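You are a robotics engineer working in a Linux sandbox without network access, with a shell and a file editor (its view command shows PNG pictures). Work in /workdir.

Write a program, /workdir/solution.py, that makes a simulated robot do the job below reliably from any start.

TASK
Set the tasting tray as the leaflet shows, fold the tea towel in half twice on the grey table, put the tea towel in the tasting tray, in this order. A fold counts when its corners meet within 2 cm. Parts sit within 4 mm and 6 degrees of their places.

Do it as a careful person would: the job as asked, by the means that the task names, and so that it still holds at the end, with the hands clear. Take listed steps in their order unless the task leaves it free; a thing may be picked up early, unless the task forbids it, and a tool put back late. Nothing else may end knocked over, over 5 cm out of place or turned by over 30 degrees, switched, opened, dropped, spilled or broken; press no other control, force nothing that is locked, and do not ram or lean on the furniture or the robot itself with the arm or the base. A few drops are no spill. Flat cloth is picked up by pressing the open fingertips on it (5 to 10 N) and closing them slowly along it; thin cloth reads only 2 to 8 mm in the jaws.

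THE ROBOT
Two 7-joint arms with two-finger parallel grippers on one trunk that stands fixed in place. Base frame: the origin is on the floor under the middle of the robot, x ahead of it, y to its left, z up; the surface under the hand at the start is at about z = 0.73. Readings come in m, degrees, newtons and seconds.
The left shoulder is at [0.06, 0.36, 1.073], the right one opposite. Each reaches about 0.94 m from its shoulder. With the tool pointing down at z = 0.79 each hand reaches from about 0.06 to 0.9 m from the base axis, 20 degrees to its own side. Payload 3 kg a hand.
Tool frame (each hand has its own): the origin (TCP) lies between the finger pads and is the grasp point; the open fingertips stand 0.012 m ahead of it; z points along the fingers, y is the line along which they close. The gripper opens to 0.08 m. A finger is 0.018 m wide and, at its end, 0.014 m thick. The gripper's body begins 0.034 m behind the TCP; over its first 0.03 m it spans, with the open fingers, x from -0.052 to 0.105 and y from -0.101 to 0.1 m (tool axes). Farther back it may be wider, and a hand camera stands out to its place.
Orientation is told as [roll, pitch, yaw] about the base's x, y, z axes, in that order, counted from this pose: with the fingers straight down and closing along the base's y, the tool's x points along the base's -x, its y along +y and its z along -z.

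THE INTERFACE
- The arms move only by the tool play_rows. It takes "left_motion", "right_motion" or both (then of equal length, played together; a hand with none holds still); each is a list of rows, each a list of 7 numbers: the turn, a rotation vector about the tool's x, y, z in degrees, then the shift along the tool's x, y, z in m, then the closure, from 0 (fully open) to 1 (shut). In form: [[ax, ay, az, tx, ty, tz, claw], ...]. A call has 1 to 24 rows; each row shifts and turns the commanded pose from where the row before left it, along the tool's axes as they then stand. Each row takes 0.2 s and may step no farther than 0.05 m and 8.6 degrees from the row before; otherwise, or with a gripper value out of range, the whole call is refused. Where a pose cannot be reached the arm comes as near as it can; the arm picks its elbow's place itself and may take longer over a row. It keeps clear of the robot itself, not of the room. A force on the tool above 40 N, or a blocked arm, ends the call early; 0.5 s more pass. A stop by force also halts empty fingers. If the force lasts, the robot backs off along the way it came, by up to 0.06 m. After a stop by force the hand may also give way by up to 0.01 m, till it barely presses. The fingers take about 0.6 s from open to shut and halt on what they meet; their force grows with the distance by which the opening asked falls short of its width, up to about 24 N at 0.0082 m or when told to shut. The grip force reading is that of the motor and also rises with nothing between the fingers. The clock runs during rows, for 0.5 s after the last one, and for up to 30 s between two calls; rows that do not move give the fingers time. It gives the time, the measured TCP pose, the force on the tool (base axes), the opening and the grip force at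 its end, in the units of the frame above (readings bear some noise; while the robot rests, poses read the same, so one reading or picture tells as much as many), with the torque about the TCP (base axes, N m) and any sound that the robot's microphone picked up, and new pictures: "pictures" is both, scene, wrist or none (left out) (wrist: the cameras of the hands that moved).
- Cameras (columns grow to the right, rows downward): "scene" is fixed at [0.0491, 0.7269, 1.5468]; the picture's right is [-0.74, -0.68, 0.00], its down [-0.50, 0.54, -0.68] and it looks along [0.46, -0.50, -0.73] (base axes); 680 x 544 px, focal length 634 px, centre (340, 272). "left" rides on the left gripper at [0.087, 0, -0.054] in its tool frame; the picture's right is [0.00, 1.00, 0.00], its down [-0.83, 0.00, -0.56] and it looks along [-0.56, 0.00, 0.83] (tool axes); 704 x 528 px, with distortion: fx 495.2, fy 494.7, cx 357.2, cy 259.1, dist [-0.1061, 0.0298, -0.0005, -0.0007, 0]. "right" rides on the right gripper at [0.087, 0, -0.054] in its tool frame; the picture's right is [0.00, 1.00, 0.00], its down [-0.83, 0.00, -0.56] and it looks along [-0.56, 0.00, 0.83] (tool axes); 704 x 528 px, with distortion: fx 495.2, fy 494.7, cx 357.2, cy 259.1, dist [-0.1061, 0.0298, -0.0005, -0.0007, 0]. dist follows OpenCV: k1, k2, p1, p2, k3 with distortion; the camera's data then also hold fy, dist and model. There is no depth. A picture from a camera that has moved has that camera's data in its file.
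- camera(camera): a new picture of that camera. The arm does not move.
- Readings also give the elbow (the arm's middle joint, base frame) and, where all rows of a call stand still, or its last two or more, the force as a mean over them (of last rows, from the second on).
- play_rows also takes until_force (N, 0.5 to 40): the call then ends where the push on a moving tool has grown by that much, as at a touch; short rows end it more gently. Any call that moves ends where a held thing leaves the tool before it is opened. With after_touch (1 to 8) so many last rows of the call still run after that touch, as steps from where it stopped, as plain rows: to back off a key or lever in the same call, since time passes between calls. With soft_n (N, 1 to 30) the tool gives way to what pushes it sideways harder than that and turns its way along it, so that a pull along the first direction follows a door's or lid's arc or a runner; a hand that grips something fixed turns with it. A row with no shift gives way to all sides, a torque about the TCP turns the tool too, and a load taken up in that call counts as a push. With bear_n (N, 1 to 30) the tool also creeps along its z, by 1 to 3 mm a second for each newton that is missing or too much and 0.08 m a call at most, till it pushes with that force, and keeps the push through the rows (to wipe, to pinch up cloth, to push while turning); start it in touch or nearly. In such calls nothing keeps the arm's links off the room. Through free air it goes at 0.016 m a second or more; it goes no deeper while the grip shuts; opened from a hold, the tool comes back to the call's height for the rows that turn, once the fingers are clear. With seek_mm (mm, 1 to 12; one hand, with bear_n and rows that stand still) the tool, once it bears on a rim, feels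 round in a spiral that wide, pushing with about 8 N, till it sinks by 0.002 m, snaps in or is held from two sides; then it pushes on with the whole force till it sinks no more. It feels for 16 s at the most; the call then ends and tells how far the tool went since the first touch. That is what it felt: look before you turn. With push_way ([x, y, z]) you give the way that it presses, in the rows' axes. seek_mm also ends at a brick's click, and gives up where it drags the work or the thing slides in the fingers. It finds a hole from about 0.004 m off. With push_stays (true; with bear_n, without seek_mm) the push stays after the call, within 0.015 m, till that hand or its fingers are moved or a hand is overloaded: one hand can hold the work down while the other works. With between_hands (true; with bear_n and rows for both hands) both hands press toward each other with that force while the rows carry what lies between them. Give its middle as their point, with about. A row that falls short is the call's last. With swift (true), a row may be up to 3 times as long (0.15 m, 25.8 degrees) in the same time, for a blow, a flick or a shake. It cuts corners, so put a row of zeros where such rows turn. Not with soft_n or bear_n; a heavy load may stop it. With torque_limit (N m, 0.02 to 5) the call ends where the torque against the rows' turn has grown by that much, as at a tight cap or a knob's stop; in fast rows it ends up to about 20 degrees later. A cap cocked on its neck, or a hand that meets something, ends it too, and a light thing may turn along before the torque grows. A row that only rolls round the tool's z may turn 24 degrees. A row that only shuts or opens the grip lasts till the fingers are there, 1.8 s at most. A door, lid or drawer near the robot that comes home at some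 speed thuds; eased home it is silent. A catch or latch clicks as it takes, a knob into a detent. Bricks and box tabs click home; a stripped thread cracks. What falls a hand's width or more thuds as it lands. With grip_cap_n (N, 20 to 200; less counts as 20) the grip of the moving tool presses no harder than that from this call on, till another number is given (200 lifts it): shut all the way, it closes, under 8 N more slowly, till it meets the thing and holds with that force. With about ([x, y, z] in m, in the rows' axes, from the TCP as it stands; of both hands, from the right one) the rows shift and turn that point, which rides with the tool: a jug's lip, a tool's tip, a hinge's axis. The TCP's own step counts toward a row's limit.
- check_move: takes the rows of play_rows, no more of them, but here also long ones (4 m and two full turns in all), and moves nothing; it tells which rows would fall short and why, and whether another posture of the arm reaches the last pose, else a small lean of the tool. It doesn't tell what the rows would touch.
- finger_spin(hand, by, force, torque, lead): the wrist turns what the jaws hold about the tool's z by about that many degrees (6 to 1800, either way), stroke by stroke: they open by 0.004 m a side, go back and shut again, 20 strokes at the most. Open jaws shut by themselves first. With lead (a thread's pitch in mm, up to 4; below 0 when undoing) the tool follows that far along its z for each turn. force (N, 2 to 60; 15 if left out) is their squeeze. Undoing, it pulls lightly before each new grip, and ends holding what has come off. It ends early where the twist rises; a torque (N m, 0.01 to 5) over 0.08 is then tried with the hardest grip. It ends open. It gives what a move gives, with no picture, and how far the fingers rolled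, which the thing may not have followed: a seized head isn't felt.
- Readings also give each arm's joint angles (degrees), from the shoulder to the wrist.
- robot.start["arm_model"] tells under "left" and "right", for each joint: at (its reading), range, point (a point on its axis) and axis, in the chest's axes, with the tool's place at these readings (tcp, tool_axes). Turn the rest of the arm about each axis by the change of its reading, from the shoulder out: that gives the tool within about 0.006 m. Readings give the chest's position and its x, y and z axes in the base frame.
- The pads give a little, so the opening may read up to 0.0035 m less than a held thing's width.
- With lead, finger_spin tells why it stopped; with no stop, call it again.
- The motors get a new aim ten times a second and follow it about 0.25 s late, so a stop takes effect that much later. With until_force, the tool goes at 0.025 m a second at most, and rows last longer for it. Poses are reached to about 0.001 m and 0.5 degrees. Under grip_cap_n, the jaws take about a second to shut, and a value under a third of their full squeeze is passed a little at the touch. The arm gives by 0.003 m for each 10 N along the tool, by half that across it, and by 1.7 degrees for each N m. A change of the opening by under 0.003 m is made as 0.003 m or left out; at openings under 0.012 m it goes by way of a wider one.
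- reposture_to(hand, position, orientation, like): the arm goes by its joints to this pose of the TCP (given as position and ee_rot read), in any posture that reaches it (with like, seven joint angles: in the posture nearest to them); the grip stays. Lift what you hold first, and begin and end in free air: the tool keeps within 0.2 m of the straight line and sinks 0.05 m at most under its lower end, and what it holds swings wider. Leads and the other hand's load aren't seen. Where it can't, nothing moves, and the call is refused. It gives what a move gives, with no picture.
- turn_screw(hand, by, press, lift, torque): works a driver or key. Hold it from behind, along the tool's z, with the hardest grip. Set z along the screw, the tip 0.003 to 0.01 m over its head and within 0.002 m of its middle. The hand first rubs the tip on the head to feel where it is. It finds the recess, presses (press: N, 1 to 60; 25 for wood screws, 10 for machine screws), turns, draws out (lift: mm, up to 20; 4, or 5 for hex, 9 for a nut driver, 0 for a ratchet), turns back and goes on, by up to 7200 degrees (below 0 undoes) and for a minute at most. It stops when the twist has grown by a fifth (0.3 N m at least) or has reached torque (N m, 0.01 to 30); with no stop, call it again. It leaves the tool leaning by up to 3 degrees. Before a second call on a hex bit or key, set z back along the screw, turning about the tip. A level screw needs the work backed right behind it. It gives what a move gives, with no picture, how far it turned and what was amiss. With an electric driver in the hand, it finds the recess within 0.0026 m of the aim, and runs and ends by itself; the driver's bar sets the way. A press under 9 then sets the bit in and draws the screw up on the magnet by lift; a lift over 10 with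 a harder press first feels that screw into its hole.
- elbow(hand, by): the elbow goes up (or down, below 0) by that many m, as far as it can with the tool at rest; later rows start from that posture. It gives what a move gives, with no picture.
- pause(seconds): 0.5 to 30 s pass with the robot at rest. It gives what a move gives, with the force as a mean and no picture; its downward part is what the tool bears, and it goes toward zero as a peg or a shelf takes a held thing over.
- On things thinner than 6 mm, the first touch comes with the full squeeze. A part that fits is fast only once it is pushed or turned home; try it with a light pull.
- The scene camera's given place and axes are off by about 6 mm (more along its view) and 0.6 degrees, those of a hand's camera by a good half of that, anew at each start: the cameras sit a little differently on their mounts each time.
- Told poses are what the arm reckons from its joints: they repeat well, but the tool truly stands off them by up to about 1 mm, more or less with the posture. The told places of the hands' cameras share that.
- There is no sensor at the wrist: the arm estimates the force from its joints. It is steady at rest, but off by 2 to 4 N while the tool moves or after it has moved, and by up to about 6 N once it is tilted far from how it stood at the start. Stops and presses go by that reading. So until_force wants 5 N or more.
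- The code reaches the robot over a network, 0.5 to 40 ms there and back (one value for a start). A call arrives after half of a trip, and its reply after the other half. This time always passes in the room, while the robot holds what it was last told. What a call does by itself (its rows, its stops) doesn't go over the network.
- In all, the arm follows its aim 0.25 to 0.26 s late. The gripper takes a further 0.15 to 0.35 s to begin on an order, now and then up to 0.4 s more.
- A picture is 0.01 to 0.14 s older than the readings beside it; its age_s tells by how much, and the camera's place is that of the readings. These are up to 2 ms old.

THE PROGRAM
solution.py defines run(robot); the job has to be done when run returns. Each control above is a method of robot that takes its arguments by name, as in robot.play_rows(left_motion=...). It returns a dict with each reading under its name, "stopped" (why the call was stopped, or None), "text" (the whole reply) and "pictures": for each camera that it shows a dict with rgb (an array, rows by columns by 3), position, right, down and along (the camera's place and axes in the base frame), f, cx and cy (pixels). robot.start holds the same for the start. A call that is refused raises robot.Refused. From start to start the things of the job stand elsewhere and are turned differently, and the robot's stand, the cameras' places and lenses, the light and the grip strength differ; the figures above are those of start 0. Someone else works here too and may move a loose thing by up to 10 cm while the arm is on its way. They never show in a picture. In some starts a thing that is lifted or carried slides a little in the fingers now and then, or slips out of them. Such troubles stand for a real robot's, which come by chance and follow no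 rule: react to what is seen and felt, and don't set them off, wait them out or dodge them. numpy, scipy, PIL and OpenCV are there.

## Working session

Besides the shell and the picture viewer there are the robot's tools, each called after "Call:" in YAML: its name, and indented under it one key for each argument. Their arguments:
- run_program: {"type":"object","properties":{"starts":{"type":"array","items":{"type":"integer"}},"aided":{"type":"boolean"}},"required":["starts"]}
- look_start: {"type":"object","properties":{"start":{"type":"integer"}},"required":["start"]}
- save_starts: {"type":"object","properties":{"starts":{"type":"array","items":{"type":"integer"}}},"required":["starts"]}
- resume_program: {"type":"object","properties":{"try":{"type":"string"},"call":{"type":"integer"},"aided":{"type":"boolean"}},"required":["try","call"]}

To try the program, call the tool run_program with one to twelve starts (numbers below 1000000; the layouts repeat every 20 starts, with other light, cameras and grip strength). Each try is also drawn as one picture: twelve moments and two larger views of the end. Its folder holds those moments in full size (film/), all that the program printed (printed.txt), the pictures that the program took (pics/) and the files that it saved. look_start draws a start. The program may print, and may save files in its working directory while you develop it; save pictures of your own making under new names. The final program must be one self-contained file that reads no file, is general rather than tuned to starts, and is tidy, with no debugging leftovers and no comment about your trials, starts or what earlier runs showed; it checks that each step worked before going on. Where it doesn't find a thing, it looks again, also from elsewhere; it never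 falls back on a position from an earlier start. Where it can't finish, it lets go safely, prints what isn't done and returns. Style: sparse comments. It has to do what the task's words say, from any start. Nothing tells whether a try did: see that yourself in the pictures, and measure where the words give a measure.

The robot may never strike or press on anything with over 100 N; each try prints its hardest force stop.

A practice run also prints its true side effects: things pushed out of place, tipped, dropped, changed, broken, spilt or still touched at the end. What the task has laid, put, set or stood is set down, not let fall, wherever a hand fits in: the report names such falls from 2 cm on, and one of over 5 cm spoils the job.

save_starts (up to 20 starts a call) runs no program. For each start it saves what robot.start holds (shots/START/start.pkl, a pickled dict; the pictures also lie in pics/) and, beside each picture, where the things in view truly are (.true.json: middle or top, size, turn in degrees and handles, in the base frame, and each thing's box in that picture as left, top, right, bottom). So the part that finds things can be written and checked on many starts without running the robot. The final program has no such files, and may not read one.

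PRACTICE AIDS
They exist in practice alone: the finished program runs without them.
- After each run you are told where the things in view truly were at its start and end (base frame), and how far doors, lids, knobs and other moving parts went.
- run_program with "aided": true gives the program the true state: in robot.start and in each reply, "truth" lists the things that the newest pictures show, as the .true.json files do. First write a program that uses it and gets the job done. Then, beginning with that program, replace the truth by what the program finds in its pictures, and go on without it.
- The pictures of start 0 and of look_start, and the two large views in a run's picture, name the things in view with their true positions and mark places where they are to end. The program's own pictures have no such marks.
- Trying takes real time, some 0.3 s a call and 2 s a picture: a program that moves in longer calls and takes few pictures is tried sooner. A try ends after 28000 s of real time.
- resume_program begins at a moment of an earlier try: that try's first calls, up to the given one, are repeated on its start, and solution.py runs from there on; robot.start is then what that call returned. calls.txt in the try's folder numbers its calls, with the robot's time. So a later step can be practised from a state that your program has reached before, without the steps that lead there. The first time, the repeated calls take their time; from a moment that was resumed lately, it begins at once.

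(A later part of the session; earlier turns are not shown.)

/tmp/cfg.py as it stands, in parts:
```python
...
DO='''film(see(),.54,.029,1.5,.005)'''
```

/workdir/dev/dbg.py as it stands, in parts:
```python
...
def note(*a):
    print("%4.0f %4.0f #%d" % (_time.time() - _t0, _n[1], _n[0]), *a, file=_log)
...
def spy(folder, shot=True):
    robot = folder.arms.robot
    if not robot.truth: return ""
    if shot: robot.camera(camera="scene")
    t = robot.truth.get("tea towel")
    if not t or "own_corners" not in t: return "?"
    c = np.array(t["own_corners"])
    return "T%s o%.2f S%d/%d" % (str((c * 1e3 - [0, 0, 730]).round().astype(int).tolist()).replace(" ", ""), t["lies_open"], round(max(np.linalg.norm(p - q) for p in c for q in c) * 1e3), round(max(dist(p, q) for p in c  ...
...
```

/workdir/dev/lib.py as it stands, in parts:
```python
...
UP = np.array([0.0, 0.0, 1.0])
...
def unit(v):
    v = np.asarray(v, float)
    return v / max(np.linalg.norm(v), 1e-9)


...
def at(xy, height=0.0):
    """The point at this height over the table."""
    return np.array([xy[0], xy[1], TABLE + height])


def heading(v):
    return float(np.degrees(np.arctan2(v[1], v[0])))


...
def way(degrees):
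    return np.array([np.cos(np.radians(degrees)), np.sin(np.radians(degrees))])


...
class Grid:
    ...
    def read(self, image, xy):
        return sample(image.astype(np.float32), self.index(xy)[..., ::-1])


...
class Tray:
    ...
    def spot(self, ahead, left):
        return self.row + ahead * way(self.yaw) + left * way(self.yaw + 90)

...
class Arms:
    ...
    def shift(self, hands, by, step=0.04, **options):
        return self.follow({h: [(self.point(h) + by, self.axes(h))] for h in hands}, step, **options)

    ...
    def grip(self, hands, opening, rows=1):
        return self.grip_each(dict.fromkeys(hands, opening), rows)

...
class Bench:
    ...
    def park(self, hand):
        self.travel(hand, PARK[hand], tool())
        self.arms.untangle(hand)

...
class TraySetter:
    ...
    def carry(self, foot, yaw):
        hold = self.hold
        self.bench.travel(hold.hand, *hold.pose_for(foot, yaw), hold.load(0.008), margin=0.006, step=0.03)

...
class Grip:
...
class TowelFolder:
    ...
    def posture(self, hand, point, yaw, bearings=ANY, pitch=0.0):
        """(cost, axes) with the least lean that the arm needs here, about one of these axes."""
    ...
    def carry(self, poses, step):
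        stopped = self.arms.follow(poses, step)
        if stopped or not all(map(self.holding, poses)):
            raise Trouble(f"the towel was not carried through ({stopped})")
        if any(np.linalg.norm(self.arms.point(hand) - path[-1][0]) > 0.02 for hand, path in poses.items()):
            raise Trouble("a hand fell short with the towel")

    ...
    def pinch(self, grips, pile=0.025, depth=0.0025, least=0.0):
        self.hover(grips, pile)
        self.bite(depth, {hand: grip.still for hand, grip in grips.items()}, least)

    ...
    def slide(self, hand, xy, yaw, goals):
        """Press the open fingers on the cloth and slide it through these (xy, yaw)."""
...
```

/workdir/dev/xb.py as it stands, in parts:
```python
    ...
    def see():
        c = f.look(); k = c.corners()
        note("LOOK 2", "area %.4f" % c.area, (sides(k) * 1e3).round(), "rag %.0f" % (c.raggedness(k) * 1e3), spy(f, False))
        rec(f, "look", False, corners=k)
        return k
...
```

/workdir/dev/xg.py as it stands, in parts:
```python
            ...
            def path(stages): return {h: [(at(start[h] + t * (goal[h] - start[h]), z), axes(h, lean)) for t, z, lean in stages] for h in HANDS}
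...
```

```bash
cd /workdir; cat src/20_parts.py; ls runs/153_start50 | head; ls runs/153_start50/film
```

```text
# ---------------------------------------------------------------- the parts and the tray

DECK, FLOOR, WALL = 0.016, 0.006, 0.028
# Pockets, from the cup's to the caddy's: (place along their row, radius).
POCKETS = ((0.066, 0.0272), (-0.008, 0.0165), (-0.072, 0.020))


def is_red(r, b):
    return ramp(r, 0.4, 0.7) * ramp(b, -0.7, -0.45)


def is_teal(r, b):
    return ramp(-r, 0.15, 0.35) * ramp(b, -0.22, -0.1)


def is_brass(r, b):
    return ramp(-b, 0.65, 0.95) * ramp(r, 0.0, 0.12)


def is_green(r, b):
    return ramp(-r, 0.03, 0.15) * ramp(-b, 0.12, 0.25)


def is_grey(r, b):
    return ramp(np.hypot(r, b), 0.3, 0.18)


@dataclass(frozen=True)
class Part:
    """A round part. Heights count from its foot; a circle is (height, radius)."""
    name: str
    colour: object
    height: float
    radius: float
    face: tuple      # circles seen whole from above
    sides: tuple     # circles of which only the near arc shows
    grip: float      # width where it is gripped
    tips: float      # how low the fingertips may reach
    pocket: int
    under: object    # the part that it rests on, if any
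    seat: float      # its foot over the table when in place
    entry: float     # its foot over the table when it meets the rim


CUP = Part("cup", is_grey, 0.066, 0.0296, ((0.066, 0.0296), (0.066, 0.0261)), ((0.001, 0.0258),),
           0.058, 0.041, 0, None, FLOOR, DECK)
BASKET = Part("basket", is_grey, 0.055, 0.0296, ((0.055, 0.0296), (0.055, 0.026)), ((0.0405, 0.0296), (0.001, 0.0208)),
              0.058, 0.0422, 0, CUP, 0.030, 0.072)
CUP_LID = Part("cup lid", is_teal, 0.026, 0.0295, ((0.0095, 0.0294), (0.026, 0.0078)), (),
               0.015, 0.012, 0, BASKET, 0.078, 0.085)
TIMER = Part("sand timer", is_red, 0.084, 0.016, ((0.082, 0.0158),), ((0.072, 0.0157), (0.001, 0.0155)),
             0.031, 0.064, 1, None, FLOOR, DECK)
CADDY = Part("caddy", is_green, 0.046, 0.0195, ((0.046, 0.0195), (0.046, 0.0168)), ((0.0005, 0.019),),
             0.0386, 0.026, 2, None, FLOOR, DECK)
CADDY_LID = Part("caddy lid", is_brass, 0.024, 0.0196, ((0.008, 0.0196), (0.024, 0.0058)), (),
                 0.013, 0.011, 2, CADDY, 0.045, 0.052)
LEAFLET_ORDER = (CUP, BASKET, CUP_LID, TIMER, CADDY, CADDY_LID)


@dataclass
class Tray:
    row: np.ndarray   # middle of the row of pockets
    yaw: float

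    def spot(self, ahead, left):
        return self.row + ahead * way(self.yaw) + left * way(self.yaw + 90)

    def pocket(self, k):
        return self.spot(0, POCKETS[k][0])

    def local(self, points):
        return (np.asarray(points)[..., :2] - self.row) @ np.array([way(self.yaw), way(self.yaw + 90)]).T

    def gap(self, points):
        """Level distance from its outline, below 0 inside."""
        q = np.abs(self.local(points) - [0.137, 0]) - [0.185, 0.105]
        return np.linalg.norm(np.maximum(q, 0), axis=-1) + np.minimum(q.max(-1), 0)


def part_score(view, part, grid, foot=0.0):
    height, radius = part.face[0]
    rgb, valid = view.chart(grid, foot + height)
    ring = ring_score(edge_field(np.log(rgb + 8), valid, 0.8), [r for h, r in part.face if h == height], grid.cell)
    tint = part.colour(*hues(blur(rgb, 1))) * valid
    return np.maximum(ring, 0) * ramp(ring_mean(tint, 0, radius - 0.001, grid.cell), 0.25, 0.7)


def spot_part(view, part, grid, foot=0.0, count=3):
    """Likely places of a standing part, best first: (score, xy)."""
    return [(s, grid.xy(k)) for s, k in peaks(part_score(view, part, grid, foot), part.radius / grid.cell, count)]


def spot_tray(view, grid, seated=()):
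    """The tray by its three pockets, or by the parts that sit in them: (score, tray)."""
    rgb, valid = view.chart(grid, DECK)
    field = edge_field(np.log(rgb + 8), valid, 0.8)
    r, b = hues(rgb)
    wood = ramp(r, 0.08, 0.18) * ramp(-b, 0.25, 0.4)
    rings = [np.maximum(ring_score(field, [radius], grid.cell), 0) * ring_mean(wood, radius, radius + 0.008, grid.cell)
             for _, radius in POCKETS]
    for k, part in {part.pocket: part for part in seated}.items():
        rings[k] = np.maximum(rings[k], part_score(view, part, grid, part.seat))
    best = (0.0, None)
    yaws = np.arange(-180, 180, 0.5)
    along = np.stack([way(y + 90) for y in yaws])
    near = [blur(cv2.dilate(ring.astype(np.float32), np.ones((5, 5))), 1.5) for ring in rings]
    for score, index in peaks(rings[0], 0.02 / grid.cell, 4):
        rows = grid.xy(index) - POCKETS[0][0] * along
        total = np.cbrt(score * np.prod([grid.read(near[k], rows + POCKETS[k][0] * along) for k in (1, 2)], axis=0))
        k = total.argmax()
        if total[k] > best[0]:
            best = (float(total[k]), Tray(rows[k], float(yaws[k])))
    return best


def outline(circles, towards=None, arc=180, count=64):
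    """Points and tangents of circles round the z axis, within `arc` degrees of a heading."""
    angle = np.radians((towards or 0) + np.linspace(-arc, arc, int(count * arc / 180) + 8, endpoint=False))
    radial = np.c_[np.cos(angle), np.sin(angle), 0 * angle]
    points = [radial * r + UP * h for h, r in circles]
    return np.reshape(points, (-1, 3)), np.tile(np.cross(UP, radial), (len(circles), 1))


def posed(points, pose):
    """A pose is the foot's place and a rotation vector."""
    return Rotation.from_rotvec(pose[3:]).apply(points) + pose[:3]


def fit_outline(view, points, tangents, place, start, slack, held=False):
    """Fit an outline to the edges. place(parameters) gives its pose; returns the parameters and the share that fits."""
    start, slack = np.array(start, float), np.array(slack, float)
    values, share = start, 0.0
    for reach in (0.002, 0.0012, 0.0008):
        pose = place(values)
        uv = view.project(posed(points, pose))
        along = view.project(posed(points + 0.0005 * tangents, pose)) - uv
        normal = along[:, ::-1] * [1, -1] / (np.linalg.norm(along, axis=1)[:, None] + 1e-9)
        span = max(reach * view.focal[0] / np.linalg.norm(pose[:3] - view.place), 2.0)
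        steps = np.linspace(-span, span, 25)
        profile = sample(view.log, uv[:, None] + normal[:, None] * steps[:, None])
        slope = np.linalg.norm(np.gradient(profile, steps, axis=1), axis=2)
        k = (slope * np.exp(-0.25 * (steps / span) ** 2)).argmax(1)
        shown = (uv > 2).all(1) & (uv < np.array(view.free.shape[::-1]) - 3).all(1)
        if not held:
            shown &= sample(view.free, uv) > 0.99
        good = shown & (k > 0) & (k < 24) & (slope.max(1) > 0.025)
        if good.sum() < 12:
            return values, 0.0
        edge = (uv + normal * steps[k][:, None])[good]

        def misfit(v):
            off = ((view.project(posed(points[good], place(v))) - edge) * normal[good]).sum(1)
            return np.r_[off / 0.6, (v - start) / slack]

        fit = least_squares(misfit, values, loss="soft_l1", x_scale=slack, max_nfev=15)
        values = fit.x
        share = (np.abs(fit.fun[:good.sum()]) < 2.5).sum() / max(shown.sum(), 0.6 * len(points))
    return values, float(share)


def fit_level(view, circles, foot, sides=(), give=1e-5):
    """Refine the foot of something round and upright; `give` is how far its height may be off."""
    whole, near = outline(circles), outline(sides, heading(view.place - foot), 55)
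    points, tangents = (np.r_[a, b] for a, b in zip(whole, near))
    return fit_outline(view, points, tangents, lambda v: np.r_[v, 0, 0, 0], foot, [0.01, 0.01, give])


def fit_pockets(view, tray):
    """The tray as this picture shows it, and the middles of the pockets that were seen."""
    _, guess = max((spot_tray(view, Grid.around(tray.row, 0.16, 0.001)), (0.45, tray)), key=lambda s: s[0])
    seen = {}
    for k, (_, radius) in enumerate(POCKETS):
        if view.sees(at(guess.pocket(k), DECK)):
            foot, share = fit_level(view, [(DECK, radius)], at(guess.pocket(k)))
            if share > 0.6:
                seen[k] = foot + UP * DECK
    if len(seen) < 2:
        return None, seen
    first, last = min(seen), max(seen)
    yaw = heading(seen[first] - seen[last]) - 90
    return Tray(np.mean([p[:2] - POCKETS[k][0] * way(yaw + 90) for k, p in seen.items()], 0), yaw), seen


def fit_part(view, part, foot, reach=0.045):
    """The foot of the part near this place and at its height, or None."""
    score, xy = spot_part(view, part, Grid.around(foot, reach, 0.0007), foot[2] - TABLE, 1)[0]
    found, share = fit_level(view, part.face, np.r_[xy, foot[2]], give=0.003)
    ray = found + UP * part.face[0][0] - view.place
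    return found + ray * (foot[2] - found[2]) / ray[2] if score > 0.22 and share > 0.5 else None


def whiteness(view, part, foot):
    """How much lighter the part's rim is than the grey round it, as a log ratio."""
    grid = Grid.around(foot, 0.07, 0.001)
    rgb, valid = view.chart(grid, foot[2] - TABLE + part.height)
    light, r = np.log(rgb.mean(2) + 4), np.linalg.norm(grid.points()[..., :2] - foot[:2], axis=2)
    table = (r > 0.036) & valid & (is_grey(*hues(rgb)) > 0.5)
    return np.median(light[np.abs(r - 0.0278) < 0.001]) - np.median(light[table]) if table.any() else 1.0


def locate(views, part, foot):
    """The foot of a standing part from two views, its height included, or None."""
    rise = UP * part.face[0][0]
    for reach in (0.045, 0.035):
        feet = [fit_part(view, part, foot, reach) for view in views]
        if any(f is None for f in feet):
            return None
        rays = [unit(f + rise - view.place) for f, view in zip(feet, views)]
        across = [np.eye(3) - np.outer(ray, ray) for ray in rays]
        foot = np.linalg.solve(sum(across), sum(a @ view.place for a, view in zip(across, views))) - rise
    return foot if TABLE - 0.004 < foot[2] < TABLE + 0.1 else None


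def fit_mount(sightings, mount, layout, slack):
    """The camera's offset on its mount that makes the views agree on a rigid layout of marks, placed within `slack`."""
    bearings = [(view, key, (p - view.place) @ view.pose()[1]) for view, seen in sightings for key, p in seen.items()]
    middle = np.mean(list(layout.values()), axis=0)

    def misfit(v):
        errors = []
        for view, key, bearing in bearings:
            place, axes = view.pose(v[:6])
            q = (spin(np.degrees(v[8])) @ (layout[key] - middle) + middle + [v[6], v[7], 0] - place) @ axes
            errors.append((q[:2] - bearing[:2] * q[2] / bearing[2]) / (0.0002 + 0.0007 * q[2]))
        return np.r_[np.ravel(errors), v[:3] / 0.004, v[3:6] / 0.007, v[6:8] / slack, v[8] / (5 * slack)]

    fit = least_squares(misfit, np.r_[mount, 0, 0, 0], loss="soft_l1", x_scale=1e-3)
    return fit.x[:6], float(np.median(np.abs(fit.fun[:2 * len(bearings)])))


def straight_edge(evidence, grid, least):
    """The best line running about along y: (x at y = 0, slope), or None."""
    rows, columns = np.nonzero(evidence > 0.1)
    xy, weight = grid.xy(np.c_[rows, columns]), evidence[rows, columns] * grid.cell
    best = (least, None)
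    for slope in np.tan(np.radians(np.arange(-30, 30.1, 0.4))):
        bins = np.round((xy[:, 0] - slope * xy[:, 1] + 2) / grid.cell).astype(int)
        votes = np.convolve(np.bincount(bins, weight, 3), np.ones(3), "same")
        if votes.max() > best[0]:
            best = (votes.max(), (votes.argmax() * grid.cell - 2, slope))
    return best[1]


def border_marks(rgb, valid):
    """Going down the rows: where a plain grey top begins, and where something paler stands on it."""
    log, valid = np.log(rgb + 8), cv2.erode(valid.astype(np.uint8), np.ones((15, 5)))
    crest = np.linalg.norm(slopes(log)[0], axis=2)
    crest = ramp(crest, 0.03, 0.07) * (crest >= ndimage.maximum_filter1d(crest, 5, axis=0)) * valid
    soft = blur(log, 1.2)
    before, after, well_before = (np.roll(soft, n, 0) for n in (4, -4, 7))
    grey_before, grey_after = (is_grey(*hues(np.exp(v) - 8)) for v in (before, after))
    paler = ramp(after.mean(2) - np.maximum(before, well_before).mean(2), 0.08, 0.2)
    plain = np.roll(ramp(blur(np.linalg.norm(slopes(soft), axis=0).mean(2), 6), 0.012, 0.007), -25, 0)
    differs = ramp(np.linalg.norm(after - before, axis=2), 0.1, 0.2) * ramp(hues(np.exp(before) - 8)[0], -0.4, -0.25)
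    return crest * grey_after * plain * differs, crest * grey_before * grey_after * paler


def spot_borders(view, grid):
    """The table's near edge and the leaflet's foot."""
    top, paler = border_marks(*view.chart(grid))
    edge = straight_edge(top, grid, 0.12)
    x, y, _ = np.moveaxis(grid.points(), -1, 0)
    behind = x > edge[0] + edge[1] * y + 0.15 if edge else True
    return edge, straight_edge(paler * behind, grid, 0.14)


def spot_table_end(view, grid):
    """The table's left end: (y at x = 0, slope), or None."""
    high = grid.xy(np.array(grid.shape) - 1)
    top, _ = border_marks(*(np.ascontiguousarray(np.rot90(image)) for image in view.chart(grid)))
    edge = straight_edge(top, Grid((-high[1], grid.low[0]), (-grid.low[1], high[0]), grid.cell), 0.12)
    return edge and (-edge[0], -edge[1])
calls.txt
data.txt
film
film.png
lens.pkl
log.txt
pics
printed.txt
solution.py
trace.txt
00_0s.png
01_44s.png
02_82s.png
03_107s.png
04_176s.png
05_242s.png
06_352s.png
07_512s.png
08_705s.png
09_826s.png
10_967s.png
11_1105s.png
```

```bash
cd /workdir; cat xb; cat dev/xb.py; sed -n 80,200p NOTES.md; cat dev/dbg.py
```

```text
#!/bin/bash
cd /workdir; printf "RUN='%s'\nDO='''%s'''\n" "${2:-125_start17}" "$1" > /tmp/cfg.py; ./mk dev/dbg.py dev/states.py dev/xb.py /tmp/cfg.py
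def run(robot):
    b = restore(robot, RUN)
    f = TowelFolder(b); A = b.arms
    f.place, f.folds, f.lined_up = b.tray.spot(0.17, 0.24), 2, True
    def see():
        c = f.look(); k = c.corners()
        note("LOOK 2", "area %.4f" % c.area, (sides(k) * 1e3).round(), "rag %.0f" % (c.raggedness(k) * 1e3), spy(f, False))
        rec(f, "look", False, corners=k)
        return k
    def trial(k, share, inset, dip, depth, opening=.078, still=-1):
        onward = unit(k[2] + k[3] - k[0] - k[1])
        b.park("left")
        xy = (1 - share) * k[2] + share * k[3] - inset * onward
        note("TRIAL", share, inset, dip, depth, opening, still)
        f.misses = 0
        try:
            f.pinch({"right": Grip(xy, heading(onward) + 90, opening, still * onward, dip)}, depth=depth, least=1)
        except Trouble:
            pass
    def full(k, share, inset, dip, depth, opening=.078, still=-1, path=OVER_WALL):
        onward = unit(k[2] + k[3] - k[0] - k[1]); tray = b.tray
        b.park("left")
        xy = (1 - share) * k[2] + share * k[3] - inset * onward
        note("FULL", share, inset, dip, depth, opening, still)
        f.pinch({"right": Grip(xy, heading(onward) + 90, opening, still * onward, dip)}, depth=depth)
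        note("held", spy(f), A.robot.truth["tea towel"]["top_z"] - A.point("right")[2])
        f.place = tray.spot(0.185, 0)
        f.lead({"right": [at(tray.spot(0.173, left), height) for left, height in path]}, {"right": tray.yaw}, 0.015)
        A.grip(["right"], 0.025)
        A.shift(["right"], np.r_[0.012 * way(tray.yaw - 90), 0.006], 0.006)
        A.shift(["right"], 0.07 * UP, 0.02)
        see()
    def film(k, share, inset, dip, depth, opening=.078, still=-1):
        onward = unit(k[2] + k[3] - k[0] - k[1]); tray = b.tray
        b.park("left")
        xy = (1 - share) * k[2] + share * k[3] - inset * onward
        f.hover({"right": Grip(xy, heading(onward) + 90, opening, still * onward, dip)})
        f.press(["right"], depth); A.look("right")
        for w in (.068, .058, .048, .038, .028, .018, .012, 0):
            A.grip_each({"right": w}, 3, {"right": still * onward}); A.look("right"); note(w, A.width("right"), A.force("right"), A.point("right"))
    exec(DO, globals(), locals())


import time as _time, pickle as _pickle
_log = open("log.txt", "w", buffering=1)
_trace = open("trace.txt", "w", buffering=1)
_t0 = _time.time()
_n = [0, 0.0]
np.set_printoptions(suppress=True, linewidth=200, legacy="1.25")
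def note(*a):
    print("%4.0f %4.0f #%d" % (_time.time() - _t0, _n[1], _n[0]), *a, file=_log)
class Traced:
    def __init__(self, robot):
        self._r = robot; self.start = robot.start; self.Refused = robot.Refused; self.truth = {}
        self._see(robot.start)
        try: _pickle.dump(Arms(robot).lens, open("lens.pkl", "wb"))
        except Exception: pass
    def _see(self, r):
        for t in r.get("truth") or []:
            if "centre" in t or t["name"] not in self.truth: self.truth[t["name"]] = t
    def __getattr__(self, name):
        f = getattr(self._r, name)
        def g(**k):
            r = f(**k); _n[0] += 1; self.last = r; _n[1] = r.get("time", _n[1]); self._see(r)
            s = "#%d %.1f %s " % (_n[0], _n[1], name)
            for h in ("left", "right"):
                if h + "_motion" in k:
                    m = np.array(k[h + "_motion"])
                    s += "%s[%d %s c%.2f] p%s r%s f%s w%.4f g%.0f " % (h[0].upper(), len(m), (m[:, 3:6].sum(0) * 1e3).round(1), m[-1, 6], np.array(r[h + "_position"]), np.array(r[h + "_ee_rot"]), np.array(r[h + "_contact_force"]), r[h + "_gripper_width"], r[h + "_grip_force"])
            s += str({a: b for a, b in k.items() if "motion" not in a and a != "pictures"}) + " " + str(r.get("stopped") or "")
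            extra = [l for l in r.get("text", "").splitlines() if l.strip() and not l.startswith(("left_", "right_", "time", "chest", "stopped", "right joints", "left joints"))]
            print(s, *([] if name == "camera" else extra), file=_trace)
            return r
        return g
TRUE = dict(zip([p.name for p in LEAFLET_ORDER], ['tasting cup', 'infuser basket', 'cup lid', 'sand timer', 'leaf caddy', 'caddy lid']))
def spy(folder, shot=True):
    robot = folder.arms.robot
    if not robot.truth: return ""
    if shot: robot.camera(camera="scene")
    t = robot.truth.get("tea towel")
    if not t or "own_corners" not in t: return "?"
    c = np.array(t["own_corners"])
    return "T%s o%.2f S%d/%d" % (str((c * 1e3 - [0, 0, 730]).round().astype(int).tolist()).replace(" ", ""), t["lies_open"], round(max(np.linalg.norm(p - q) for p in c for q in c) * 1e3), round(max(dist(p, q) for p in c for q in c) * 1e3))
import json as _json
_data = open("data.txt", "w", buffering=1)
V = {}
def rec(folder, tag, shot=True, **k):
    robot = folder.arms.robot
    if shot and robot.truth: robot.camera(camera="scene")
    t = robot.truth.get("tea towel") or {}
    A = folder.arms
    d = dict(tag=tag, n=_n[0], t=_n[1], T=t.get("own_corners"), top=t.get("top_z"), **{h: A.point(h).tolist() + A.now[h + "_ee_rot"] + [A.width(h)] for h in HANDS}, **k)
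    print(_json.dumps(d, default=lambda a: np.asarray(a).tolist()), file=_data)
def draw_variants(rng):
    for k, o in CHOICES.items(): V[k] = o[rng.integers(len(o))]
```

```bash
cd /workdir; python3 - <<'E'
import re
s=open('dev/xb.py').read()
s=s.replace("    exec(DO,", '''    def turn(k, ahead=.15, left=.285):
        tray, middle = b.tray, k.mean(0)
        b.park("left")
        facing = heading(k[1] + k[2] - k[0] - k[3]) + 90
        f.place = tray.spot(ahead, left)
        f.slide("right", middle, facing, [((middle + f.place) / 2 + [0, 0.02], tray.yaw), (f.place, tray.yaw)])
    def cross(k, inset, dip, depth, opening, path):
        onward = unit(k[2] + k[3] - k[0] - k[1]); tray = b.tray
        b.park("left")
        xy = (k[2] + k[3]) / 2 - inset * onward
        note("CROSS", inset, dip, depth, opening)
        f.pinch({"right": Grip(xy, heading(onward) + 90, opening, -onward, dip)}, depth=depth)
        note("held", spy(f))
        f.place = tray.spot(0.185, 0)
        for leg in path:
            f.carry({"right": [(p, f.posture("right", p, tray.yaw + yaw)[1]) for ahead, left, height, yaw in leg for p in [at(tray.spot(ahead, left), height)]]}, 0.015)
            note("leg", spy(f))
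        A.grip(["right"], 0.025)
        A.shift(["right"], np.r_[0.012 * way(tray.yaw - 90 + yaw_of(path)), 0.006], 0.006)
        A.shift(["right"], 0.07 * UP, 0.02)
        return see()
    def yaw_of(path): return path[-1][-1][3]
    IN = [(.14,.17,.055,0),(.14,.11,.06,0),(.14,0,.06,0),(.14,-.11,.06,0)]
    SW = [(.145,-.125,.08,5),(.2,-.11,.08,30),(.25,-.065,.07,60),(.28,-.005,.05,90),(.285,0,.028,90)]
    exec(DO,''')
open('dev/xb.py','w').write(s)
E
./xb 'turn(see()); cross(see(),.029,1.5,.005,.078,[IN,SW])'
```

```text
(no output)
```

Call:
resume_program:
  try: "132_start17"
  call: 406
  aided: true

```text
start 17: the program ran to its end; ended at 663 s after 33 calls; force stops 0; side effects: none; picture: runs/158_start17/film.png
truly, at the start (base frame, m): tasting cup middle [0.728, -0.27, 0.763], turned 113.0 degrees; infuser basket middle [0.469, -0.266, 0.757], turned -10.0 degrees; cup lid middle [0.725, -0.087, 0.743], turned -25.0 degrees; sand timer middle [0.573, -0.185, 0.772], turned -70.0 degrees; leaf caddy middle [0.747, -0.176, 0.753], turned 86.0 degrees; caddy lid middle [0.641, -0.157, 0.742], turned 106.0 degrees; tea towel middle [0.658, 0.12, 0.751], its own corners [[0.522, 0.078, 0.731], [0.619, 0.044, 0.731], [0.758, 0.236, 0.731], [0.691, 0.115, 0.773]], 19% lying open; grey table top [0.73, -0.135, 0.73], turned -90.0 degrees; tasting tray top [0.693, -0.465, 0.736], turned -90.0 degrees; tasting tray middle [0.645, -0.465, 0.744], turned -90.0 degrees
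truly, at the end (base frame, m): tasting cup middle [0.518, -0.399, 0.769], turned 114.0 degrees; infuser basket middle [0.517, -0.399, 0.787], turned -10.0 degrees; cup lid middle [0.518, -0.399, 0.821], turned 6.0 degrees; sand timer middle [0.518, -0.472, 0.778], turned -150.0 degrees; leaf caddy middle [0.519, -0.537, 0.759], turned 37.0 degrees; caddy lid middle [0.519, -0.537, 0.787], turned 174.0 degrees; tea towel middle [0.753, -0.467, 0.745], its own corners [[0.671, -0.38, 0.744], [0.675, -0.383, 0.743], [0.669, -0.388, 0.739], [0.657, -0.389, 0.737]], 23% lying open; grey table top [0.73, -0.135, 0.73], turned -90.0 degrees; tasting tray top [0.703, -0.465, 0.736], turned -90.0 degrees; tasting tray middle [0.655, -0.465, 0.744], turned -90.0 degrees; tasting tray leaflet middle [0.897, -0.125, 0.863], turned -91.0 degrees
```

```bash
cd /workdir; cat runs/158*/log.txt; ls runs/158*/pics
```

```text
   3  604 #4 LOOK 2 area 0.0352 [232. 158. 228. 151.] rag 10 T[[575,-151,8],[578,-154,6],[573,-159,4],[575,-154,1]] o0.26 S9/8
  10  615 #9    press [(15.7, 4)]
  15  618 #10    slid [ 2.5 -0.8  4.2]
  20  626 #14 LOOK 2 area 0.0358 [161. 225. 171. 228.] rag 11 T[[733,-67,8],[729,-69,7],[724,-64,4],[729,-65,1]] o0.26 S10/9
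  22  631 #15 CROSS 0.029 1.5 0.005 0.078
  27  638 #19    press [(13.8, 11)]
  44  645 #22   pinched [0.005]
  45  645 #23 held T[[732,-66,9],[729,-68,7],[724,-63,4],[728,-64,1]] o0.21 S10/9
  62  651 #26 leg T[[732,-442,14],[729,-445,13],[724,-438,8],[721,-425,7]] o0.20 S22/22
  76  655 #28 leg T[[663,-380,14],[666,-383,13],[661,-388,8],[649,-389,7]] o0.21 S19/18
  90  663 #33 LOOK 2 area 0.0335 [194. 164. 246. 160.] rag 16 T[[671,-380,14],[675,-383,13],[669,-388,9],[657,-389,7]] o0.23 S20/19
455_left.json
455_left.png
456_left.json
456_left.png
457_right.json
457_right.png
459_left.json
459_left.png
469_left.json
469_left.png
479_scene.json
479_scene.png
482_scene.json
482_scene.png
484_scene.json
484_scene.png
489_right.json
489_right.png
```

```bash
cd /workdir; cat dev/pics.py; python3 - <<'E'
from PIL import Image
import glob
fs=[f'runs/158_start17/pics/{n}.png' for n in ('469_left','479_scene','482_scene','484_scene','489_right')]
ims=[Image.open(f).convert('RGB') for f in fs]
W=Image.new('RGB',(704*2,544*2))
W.paste(ims[0],(0,0)); W.paste(ims[4],(704,0))
for i,im in enumerate(ims[1:4]):
    W.paste(im.crop((400,90,600,330)).resize((440,528),Image.LANCZOS),(i*460,544))
W.save('view/a.png')
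E
```

```text
import sys; sys.path.insert(0,'/workdir/dev')
from load import *
# pics.py scale cols run@n,n,... (scene pictures are cropped round the table)
scale,cols=float(sys.argv[1]),int(sys.argv[2]); out=[];names=[]
for a in sys.argv[3:]:
    run,ks=a.split('@'); d=f'/workdir/runs/{run}'
    fs=[f for f in sorted(os.listdir(d+'/pics'),key=lambda f:int(f.split('_')[0])) if f.endswith('.png') and not f.startswith('000')]
    ns=[int(l.split()[0][1:]) for l in open(d+'/trace.txt') if ' camera {' in l]
    F=dict(zip(ns,fs[-len(ns):]))
    for k in ks.split(','):
        f=F[int(k)]; im=cv2.imread(d+'/pics/'+f)
        if 'scene' in f: im=cv2.resize(im[60:420,100:580],(704,528),interpolation=cv2.INTER_CUBIC)
        out.append(im); names.append(f'{run}@{k}')
mont(out,'/workdir/view/a.png',cols,scale,names)
```

View /workdir/view/a.png

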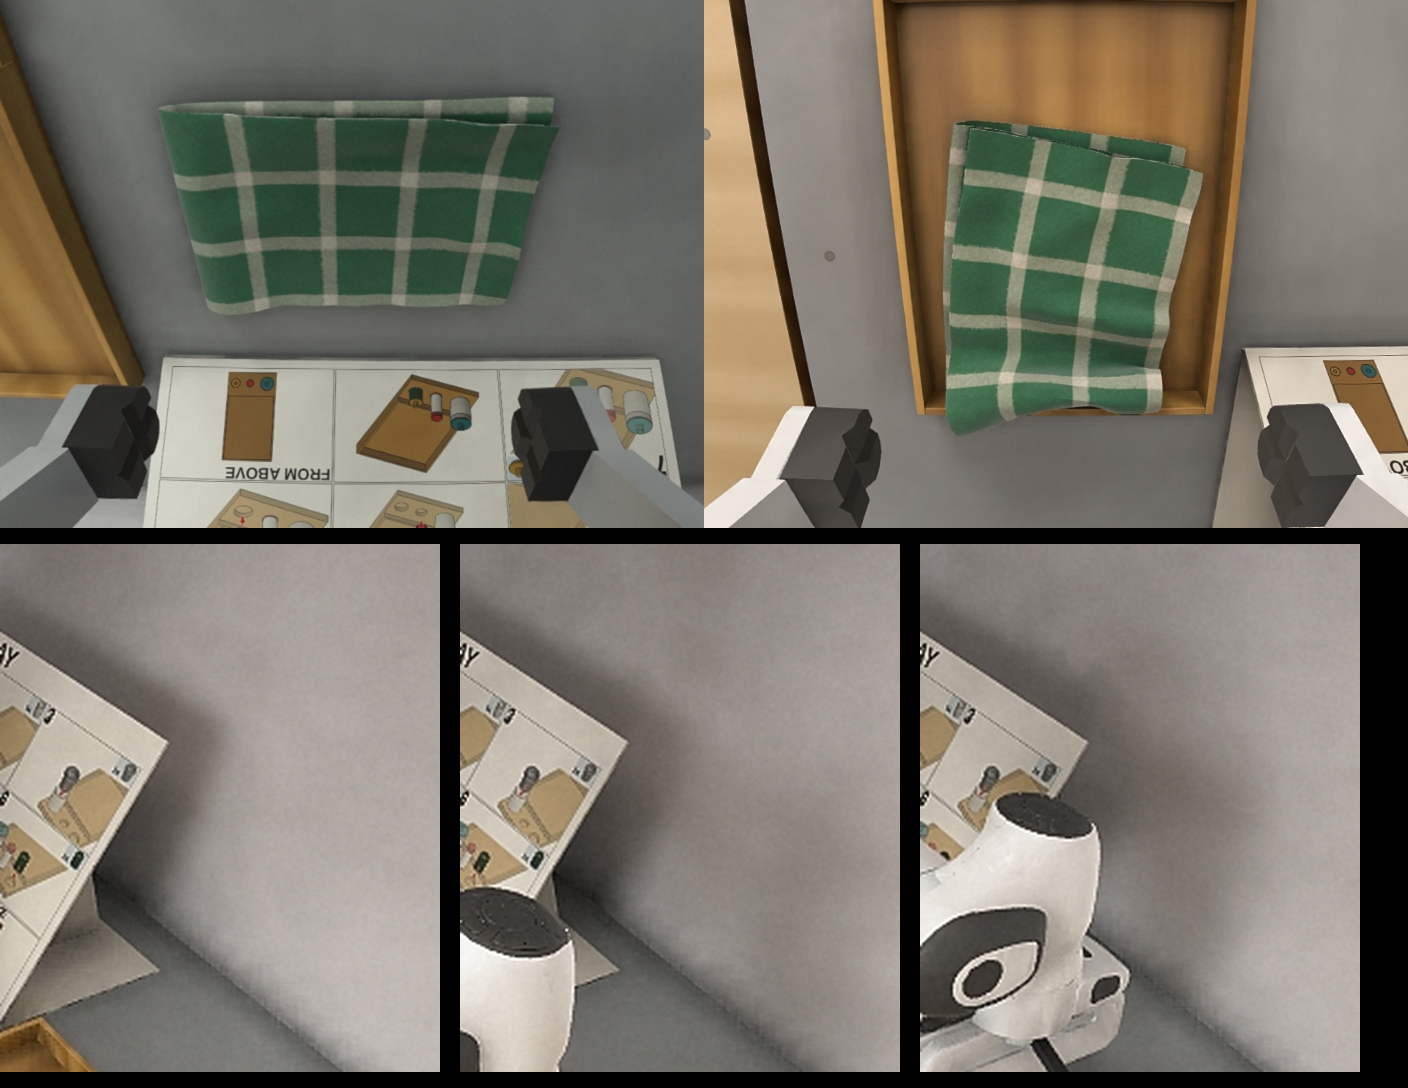

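```bash
cd /workdir; tail -34 runs/158_start17/calls.txt | cut -c1-100 | head -16; cat runs/158_start17/trace.txt | cut -c1-220 | sed -n 15,30p
sed -i 's/IN = \[.*/IN = [(.135,.17,.055,0),(.135,.11,.06,0),(.135,0,.06,0),(.135,-.11,.06,0)]/; s/SW = \[.*/SW = [(.135,-.125,.075,5),(.175,-.115,.075,30),(.215,-.07,.065,60),(.24,0,.05,90),(.245,0.005,.028,90)]/' dev/xb.py
./xb 'f.place=b.tray.spot(.15,.285); cross(see(),.022,2.2,.004,.075,[IN,SW])'
```

```text
406 602.8 s camera
407 602.8 s camera
408 602.9 s camera
409 603.7 s play_rows
410 603.7 s camera
411 608.3 s play_rows
412 611.3 s play_rows
413 612.2 s play_rows
414 614.3 s play_rows
415 615.0 s play_rows
416 618.3 s play_rows
417 619.7 s play_rows
418 622.6 s play_rows
419 626.2 s play_rows
420 626.2 s camera
421 630.6 s play_rows
#15 630.6 play_rows L[17 [ 145.   630.6 -158.2] c0.00] p[0.4212 0.4507 1.099 ] r[-0.3 -0.5 -0.2] f[-0.1  1.8 -0.4] w0.0796 g0 {} 
#16 633.7 play_rows R[9 [-250.   154.3  296.4] c0.03] p[ 0.6666 -0.2591  0.8051] r[1.5 0.3 2.2] f[-0.8  0.1  0.1] w0.0799 g0 {} 
#17 634.6 play_rows R[2 [-0.8  0.4 35.1] c0.03] p[ 0.6666 -0.2572  0.7698] r[ 1.7 -0.2  2.8] f[ 0.1 -0.3  0.6] w0.0799 g0 {} 
#18 636.9 play_rows R[9 [ 0.1 -1.1 35.8] c0.03] p[ 0.6678 -0.2576  0.7444] r[ 1.8 -0.2  2.7] f[-0.1  0.   1. ] w0.0799 g0 {'until_force': 8} stopped in row 9 (right hand): the force on the tool changed by as much as was 
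#19 637.7 play_rows R[1 [ 0.  -0.2  5. ] c0.03] p[ 0.6678 -0.2575  0.7438] r[ 1.8 -0.4  2.7] f[-2.  -1.2 10.6] w0.0799 g0 {} 
#20 642.4 play_rows R[21 [ 0. 40.  0.] c1.00] p[ 0.6673 -0.2189  0.745 ] r[ 1.7 -0.4  2.8] f[-0.5 -5.  10.8] w0.0050 g37 {} 
#21 643.1 play_rows R[1 [0. 0. 0.] c1.00] p[ 0.6673 -0.2189  0.745 ] r[ 1.7 -0.4  2.7] f[-0.3 -4.9 10.4] w0.0050 g37 {} 
#22 644.6 play_rows R[5 [ -0.1   0.6 -20. ] c1.00] p[ 0.665  -0.2174  0.7595] r[ 1.7 -0.1  2.8] f[-0.6  1.1 -1.8] w0.0050 g36 {} 
#23 644.6 camera {'camera': 'scene'} 
#24 650.0 play_rows R[24 [  18.2 -315.5  -31.8] c1.00] p[ 0.6486 -0.5337  0.7905] r[ 0.1  0.1 -0.1] f[-0.8  0.1  0.4] w0.0050 g37 {} 
#25 651.2 play_rows R[3 [  0.  -41.3   0. ] c1.00] p[ 0.6475 -0.5746  0.7906] r[ 0.  -0.2 -0.1] f[-0.7  1.1  0.4] w0.0050 g37 {} 
#26 651.2 camera {'camera': 'scene'} 
#27 655.3 play_rows R[18 [-200.   -29.7   32.6] c1.00] p[ 0.7955 -0.4656  0.7582] r[-0.1  0.2 89.8] f[-0.9 -1.3  2.8] w0.0047 g37 {} 
#28 655.3 camera {'camera': 'scene'} 
#29 657.5 play_rows R[1 [0. 0. 0.] c0.69] p[ 0.7949 -0.4644  0.7574] r[ 0.3  0.  89.8] f[-1.4 -0.8  0.7] w0.0248 g0 {} 
#30 658.6 play_rows R[3 [ -0.  -12.   -6.1] c0.69] p[ 0.807  -0.4652  0.7627] r[ 0.4  0.  89.8] f[-3.3 -0.3 -1.7] w0.0245 g0 {} 
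```

Call:
resume_program:
  try: "158_start17"
  call: 417
  aided: true

```text
start 17: the program ran to its end; ended at 669 s after 24 calls; force stops 0; side effects: none; picture: runs/159_start17/film.png
truly, at the start (base frame, m): tasting cup middle [0.728, -0.27, 0.763], turned 113.0 degrees; infuser basket middle [0.469, -0.266, 0.757], turned -10.0 degrees; cup lid middle [0.725, -0.087, 0.743], turned -25.0 degrees; sand timer middle [0.573, -0.185, 0.772], turned -70.0 degrees; leaf caddy middle [0.747, -0.176, 0.753], turned 86.0 degrees; caddy lid middle [0.641, -0.157, 0.742], turned 106.0 degrees; tea towel middle [0.658, 0.12, 0.751], its own corners [[0.522, 0.078, 0.731], [0.619, 0.044, 0.731], [0.758, 0.236, 0.731], [0.691, 0.115, 0.773]], 19% lying open; grey table top [0.73, -0.135, 0.73], turned -90.0 degrees; tasting tray top [0.693, -0.465, 0.736], turned -90.0 degrees; tasting tray middle [0.645, -0.465, 0.744], turned -90.0 degrees
truly, at the end (base frame, m): tasting cup middle [0.508, -0.399, 0.769], turned 113.0 degrees; infuser basket middle [0.508, -0.398, 0.787], turned -10.0 degrees; cup lid middle [0.508, -0.398, 0.821], turned 6.0 degrees; sand timer middle [0.508, -0.472, 0.778], turned -150.0 degrees; leaf caddy middle [0.509, -0.537, 0.759], turned 37.0 degrees; caddy lid middle [0.51, -0.537, 0.787], turned 174.0 degrees; tea towel middle [0.713, -0.466, 0.746], its own corners [[0.672, -0.372, 0.745], [0.673, -0.376, 0.743], [0.66, -0.375, 0.739], [0.66, -0.373, 0.737]], 20% lying open; grey table top [0.73, -0.135, 0.73], turned -90.0 degrees; tasting tray top [0.693, -0.465, 0.736], turned -90.0 degrees; tasting tray middle [0.645, -0.465, 0.744], turned -90.0 degrees; tasting tray leaflet middle [0.897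, -0.125, 0.863], turned -91.0 degrees
```

```bash
cd /workdir; cat runs/159*/log.txt; ./xb 'f.place=b.tray.spot(.15,.285); cross(see(),.015,1.0,.005,.05,[IN,SW])'
```

```text
  21  628 #5 LOOK 2 area 0.0358 [160. 226. 170. 228.] rag 11 T[[733,-67,8],[729,-69,7],[724,-64,4],[729,-65,1]] o0.26 S10/9
  23  633 #6 CROSS 0.022 2.2 0.004 0.075
  29  640 #10    press [(13.8, 10)]
  43  647 #13   pinched [0.0072]
  44  647 #14 held T[[731,-61,8],[727,-63,7],[722,-58,3],[727,-59,1]] o0.22 S11/9
  63  653 #17 leg T[[723,-422,15],[720,-423,14],[715,-410,9],[717,-407,7]] o0.21 S18/16
  79  657 #19 leg T[[673,-372,15],[674,-377,13],[661,-375,9],[661,-373,7]] o0.18 S15/14
 104  669 #24 LOOK 2 area 0.0285 [137. 149. 217. 160.] rag 28 T[[672,-372,15],[673,-376,13],[660,-375,9],[660,-373,7]] o0.20 S15/13
```

Call:
resume_program:
  try: "158_start17"
  call: 417
  aided: true

```text
start 17: the program ran to its end; ended at 662 s after 24 calls; force stops 0; side effects: none; picture: runs/160_start17/film.png
truly, at the start (base frame, m): tasting cup middle [0.728, -0.27, 0.763], turned 113.0 degrees; infuser basket middle [0.469, -0.266, 0.757], turned -10.0 degrees; cup lid middle [0.725, -0.087, 0.743], turned -25.0 degrees; sand timer middle [0.573, -0.185, 0.772], turned -70.0 degrees; leaf caddy middle [0.747, -0.176, 0.753], turned 86.0 degrees; caddy lid middle [0.641, -0.157, 0.742], turned 106.0 degrees; tea towel middle [0.658, 0.12, 0.751], its own corners [[0.522, 0.078, 0.731], [0.619, 0.044, 0.731], [0.758, 0.236, 0.731], [0.691, 0.115, 0.773]], 19% lying open; grey table top [0.73, -0.135, 0.73], turned -90.0 degrees; tasting tray top [0.693, -0.465, 0.736], turned -90.0 degrees; tasting tray middle [0.645, -0.465, 0.744], turned -90.0 degrees
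truly, at the end (base frame, m): tasting cup middle [0.508, -0.399, 0.769], turned 113.0 degrees; infuser basket middle [0.508, -0.398, 0.787], turned -10.0 degrees; cup lid middle [0.508, -0.398, 0.821], turned 6.0 degrees; sand timer middle [0.508, -0.472, 0.778], turned -150.0 degrees; leaf caddy middle [0.509, -0.537, 0.759], turned 37.0 degrees; caddy lid middle [0.51, -0.537, 0.787], turned 174.0 degrees; tea towel middle [0.707, -0.467, 0.745], its own corners [[0.7, -0.366, 0.739], [0.682, -0.366, 0.742], [0.677, -0.367, 0.738], [0.681, -0.366, 0.737]], 20% lying open; grey table top [0.73, -0.135, 0.73], turned -90.0 degrees; tasting tray top [0.693, -0.465, 0.736], turned -90.0 degrees; tasting tray middle [0.645, -0.465, 0.744], turned -90.0 degrees; tasting tray leaflet middle [0.897, -0.125, 0.863], turned -91.0 degrees
```

```bash
cd /workdir; cat runs/160*/log.txt
```

```text
   6  626 #5 LOOK 2 area 0.0357 [161. 225. 170. 228.] rag 11 T[[733,-67,8],[729,-69,7],[724,-64,4],[729,-65,1]] o0.26 S10/9
   8  631 #6 CROSS 0.015 1.0 0.005 0.05
  13  637 #10    press [(14.3, 9)]
  23  643 #13   pinched [0.0068]
  23  643 #14 held T[[736,-62,8],[732,-64,7],[727,-58,3],[732,-60,1]] o0.23 S11/10
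  37  649 #17 leg T[[731,-401,13],[720,-387,14],[716,-382,9],[719,-381,7]] o0.24 S25/24
  49  654 #19 leg T[[700,-366,10],[682,-366,13],[676,-367,8],[681,-366,7]] o0.20 S24/24
  61  662 #24 LOOK 2 area 0.0280 [134. 126. 218. 166.] rag 30 T[[700,-366,9],[682,-366,12],[677,-367,8],[681,-366,7]] o0.20 S23/23
```

```bash
cd /workdir; python3 - <<'E'
from PIL import Image
import glob,re
def pics(r): return sorted(glob.glob(f'runs/{r}*/pics/*.png'),key=lambda f:int(f.split('/')[-1].split('_')[0]))
W=Image.new('RGB',(4*440,2*400))
for j,r in enumerate((159,160)):
    fs=pics(r)[-4:]
    for i,f in enumerate(fs):
        im=Image.open(f).convert('RGB')
        if 'scene' in f: im=im.crop((350,260,570,460)).resize((440,400),Image.LANCZOS)
        else: im=im.crop((130,50,570,450))
        W.paste(im,(i*440,j*400))
W.save('view/a.png')
E
```

```text
(no output)
```

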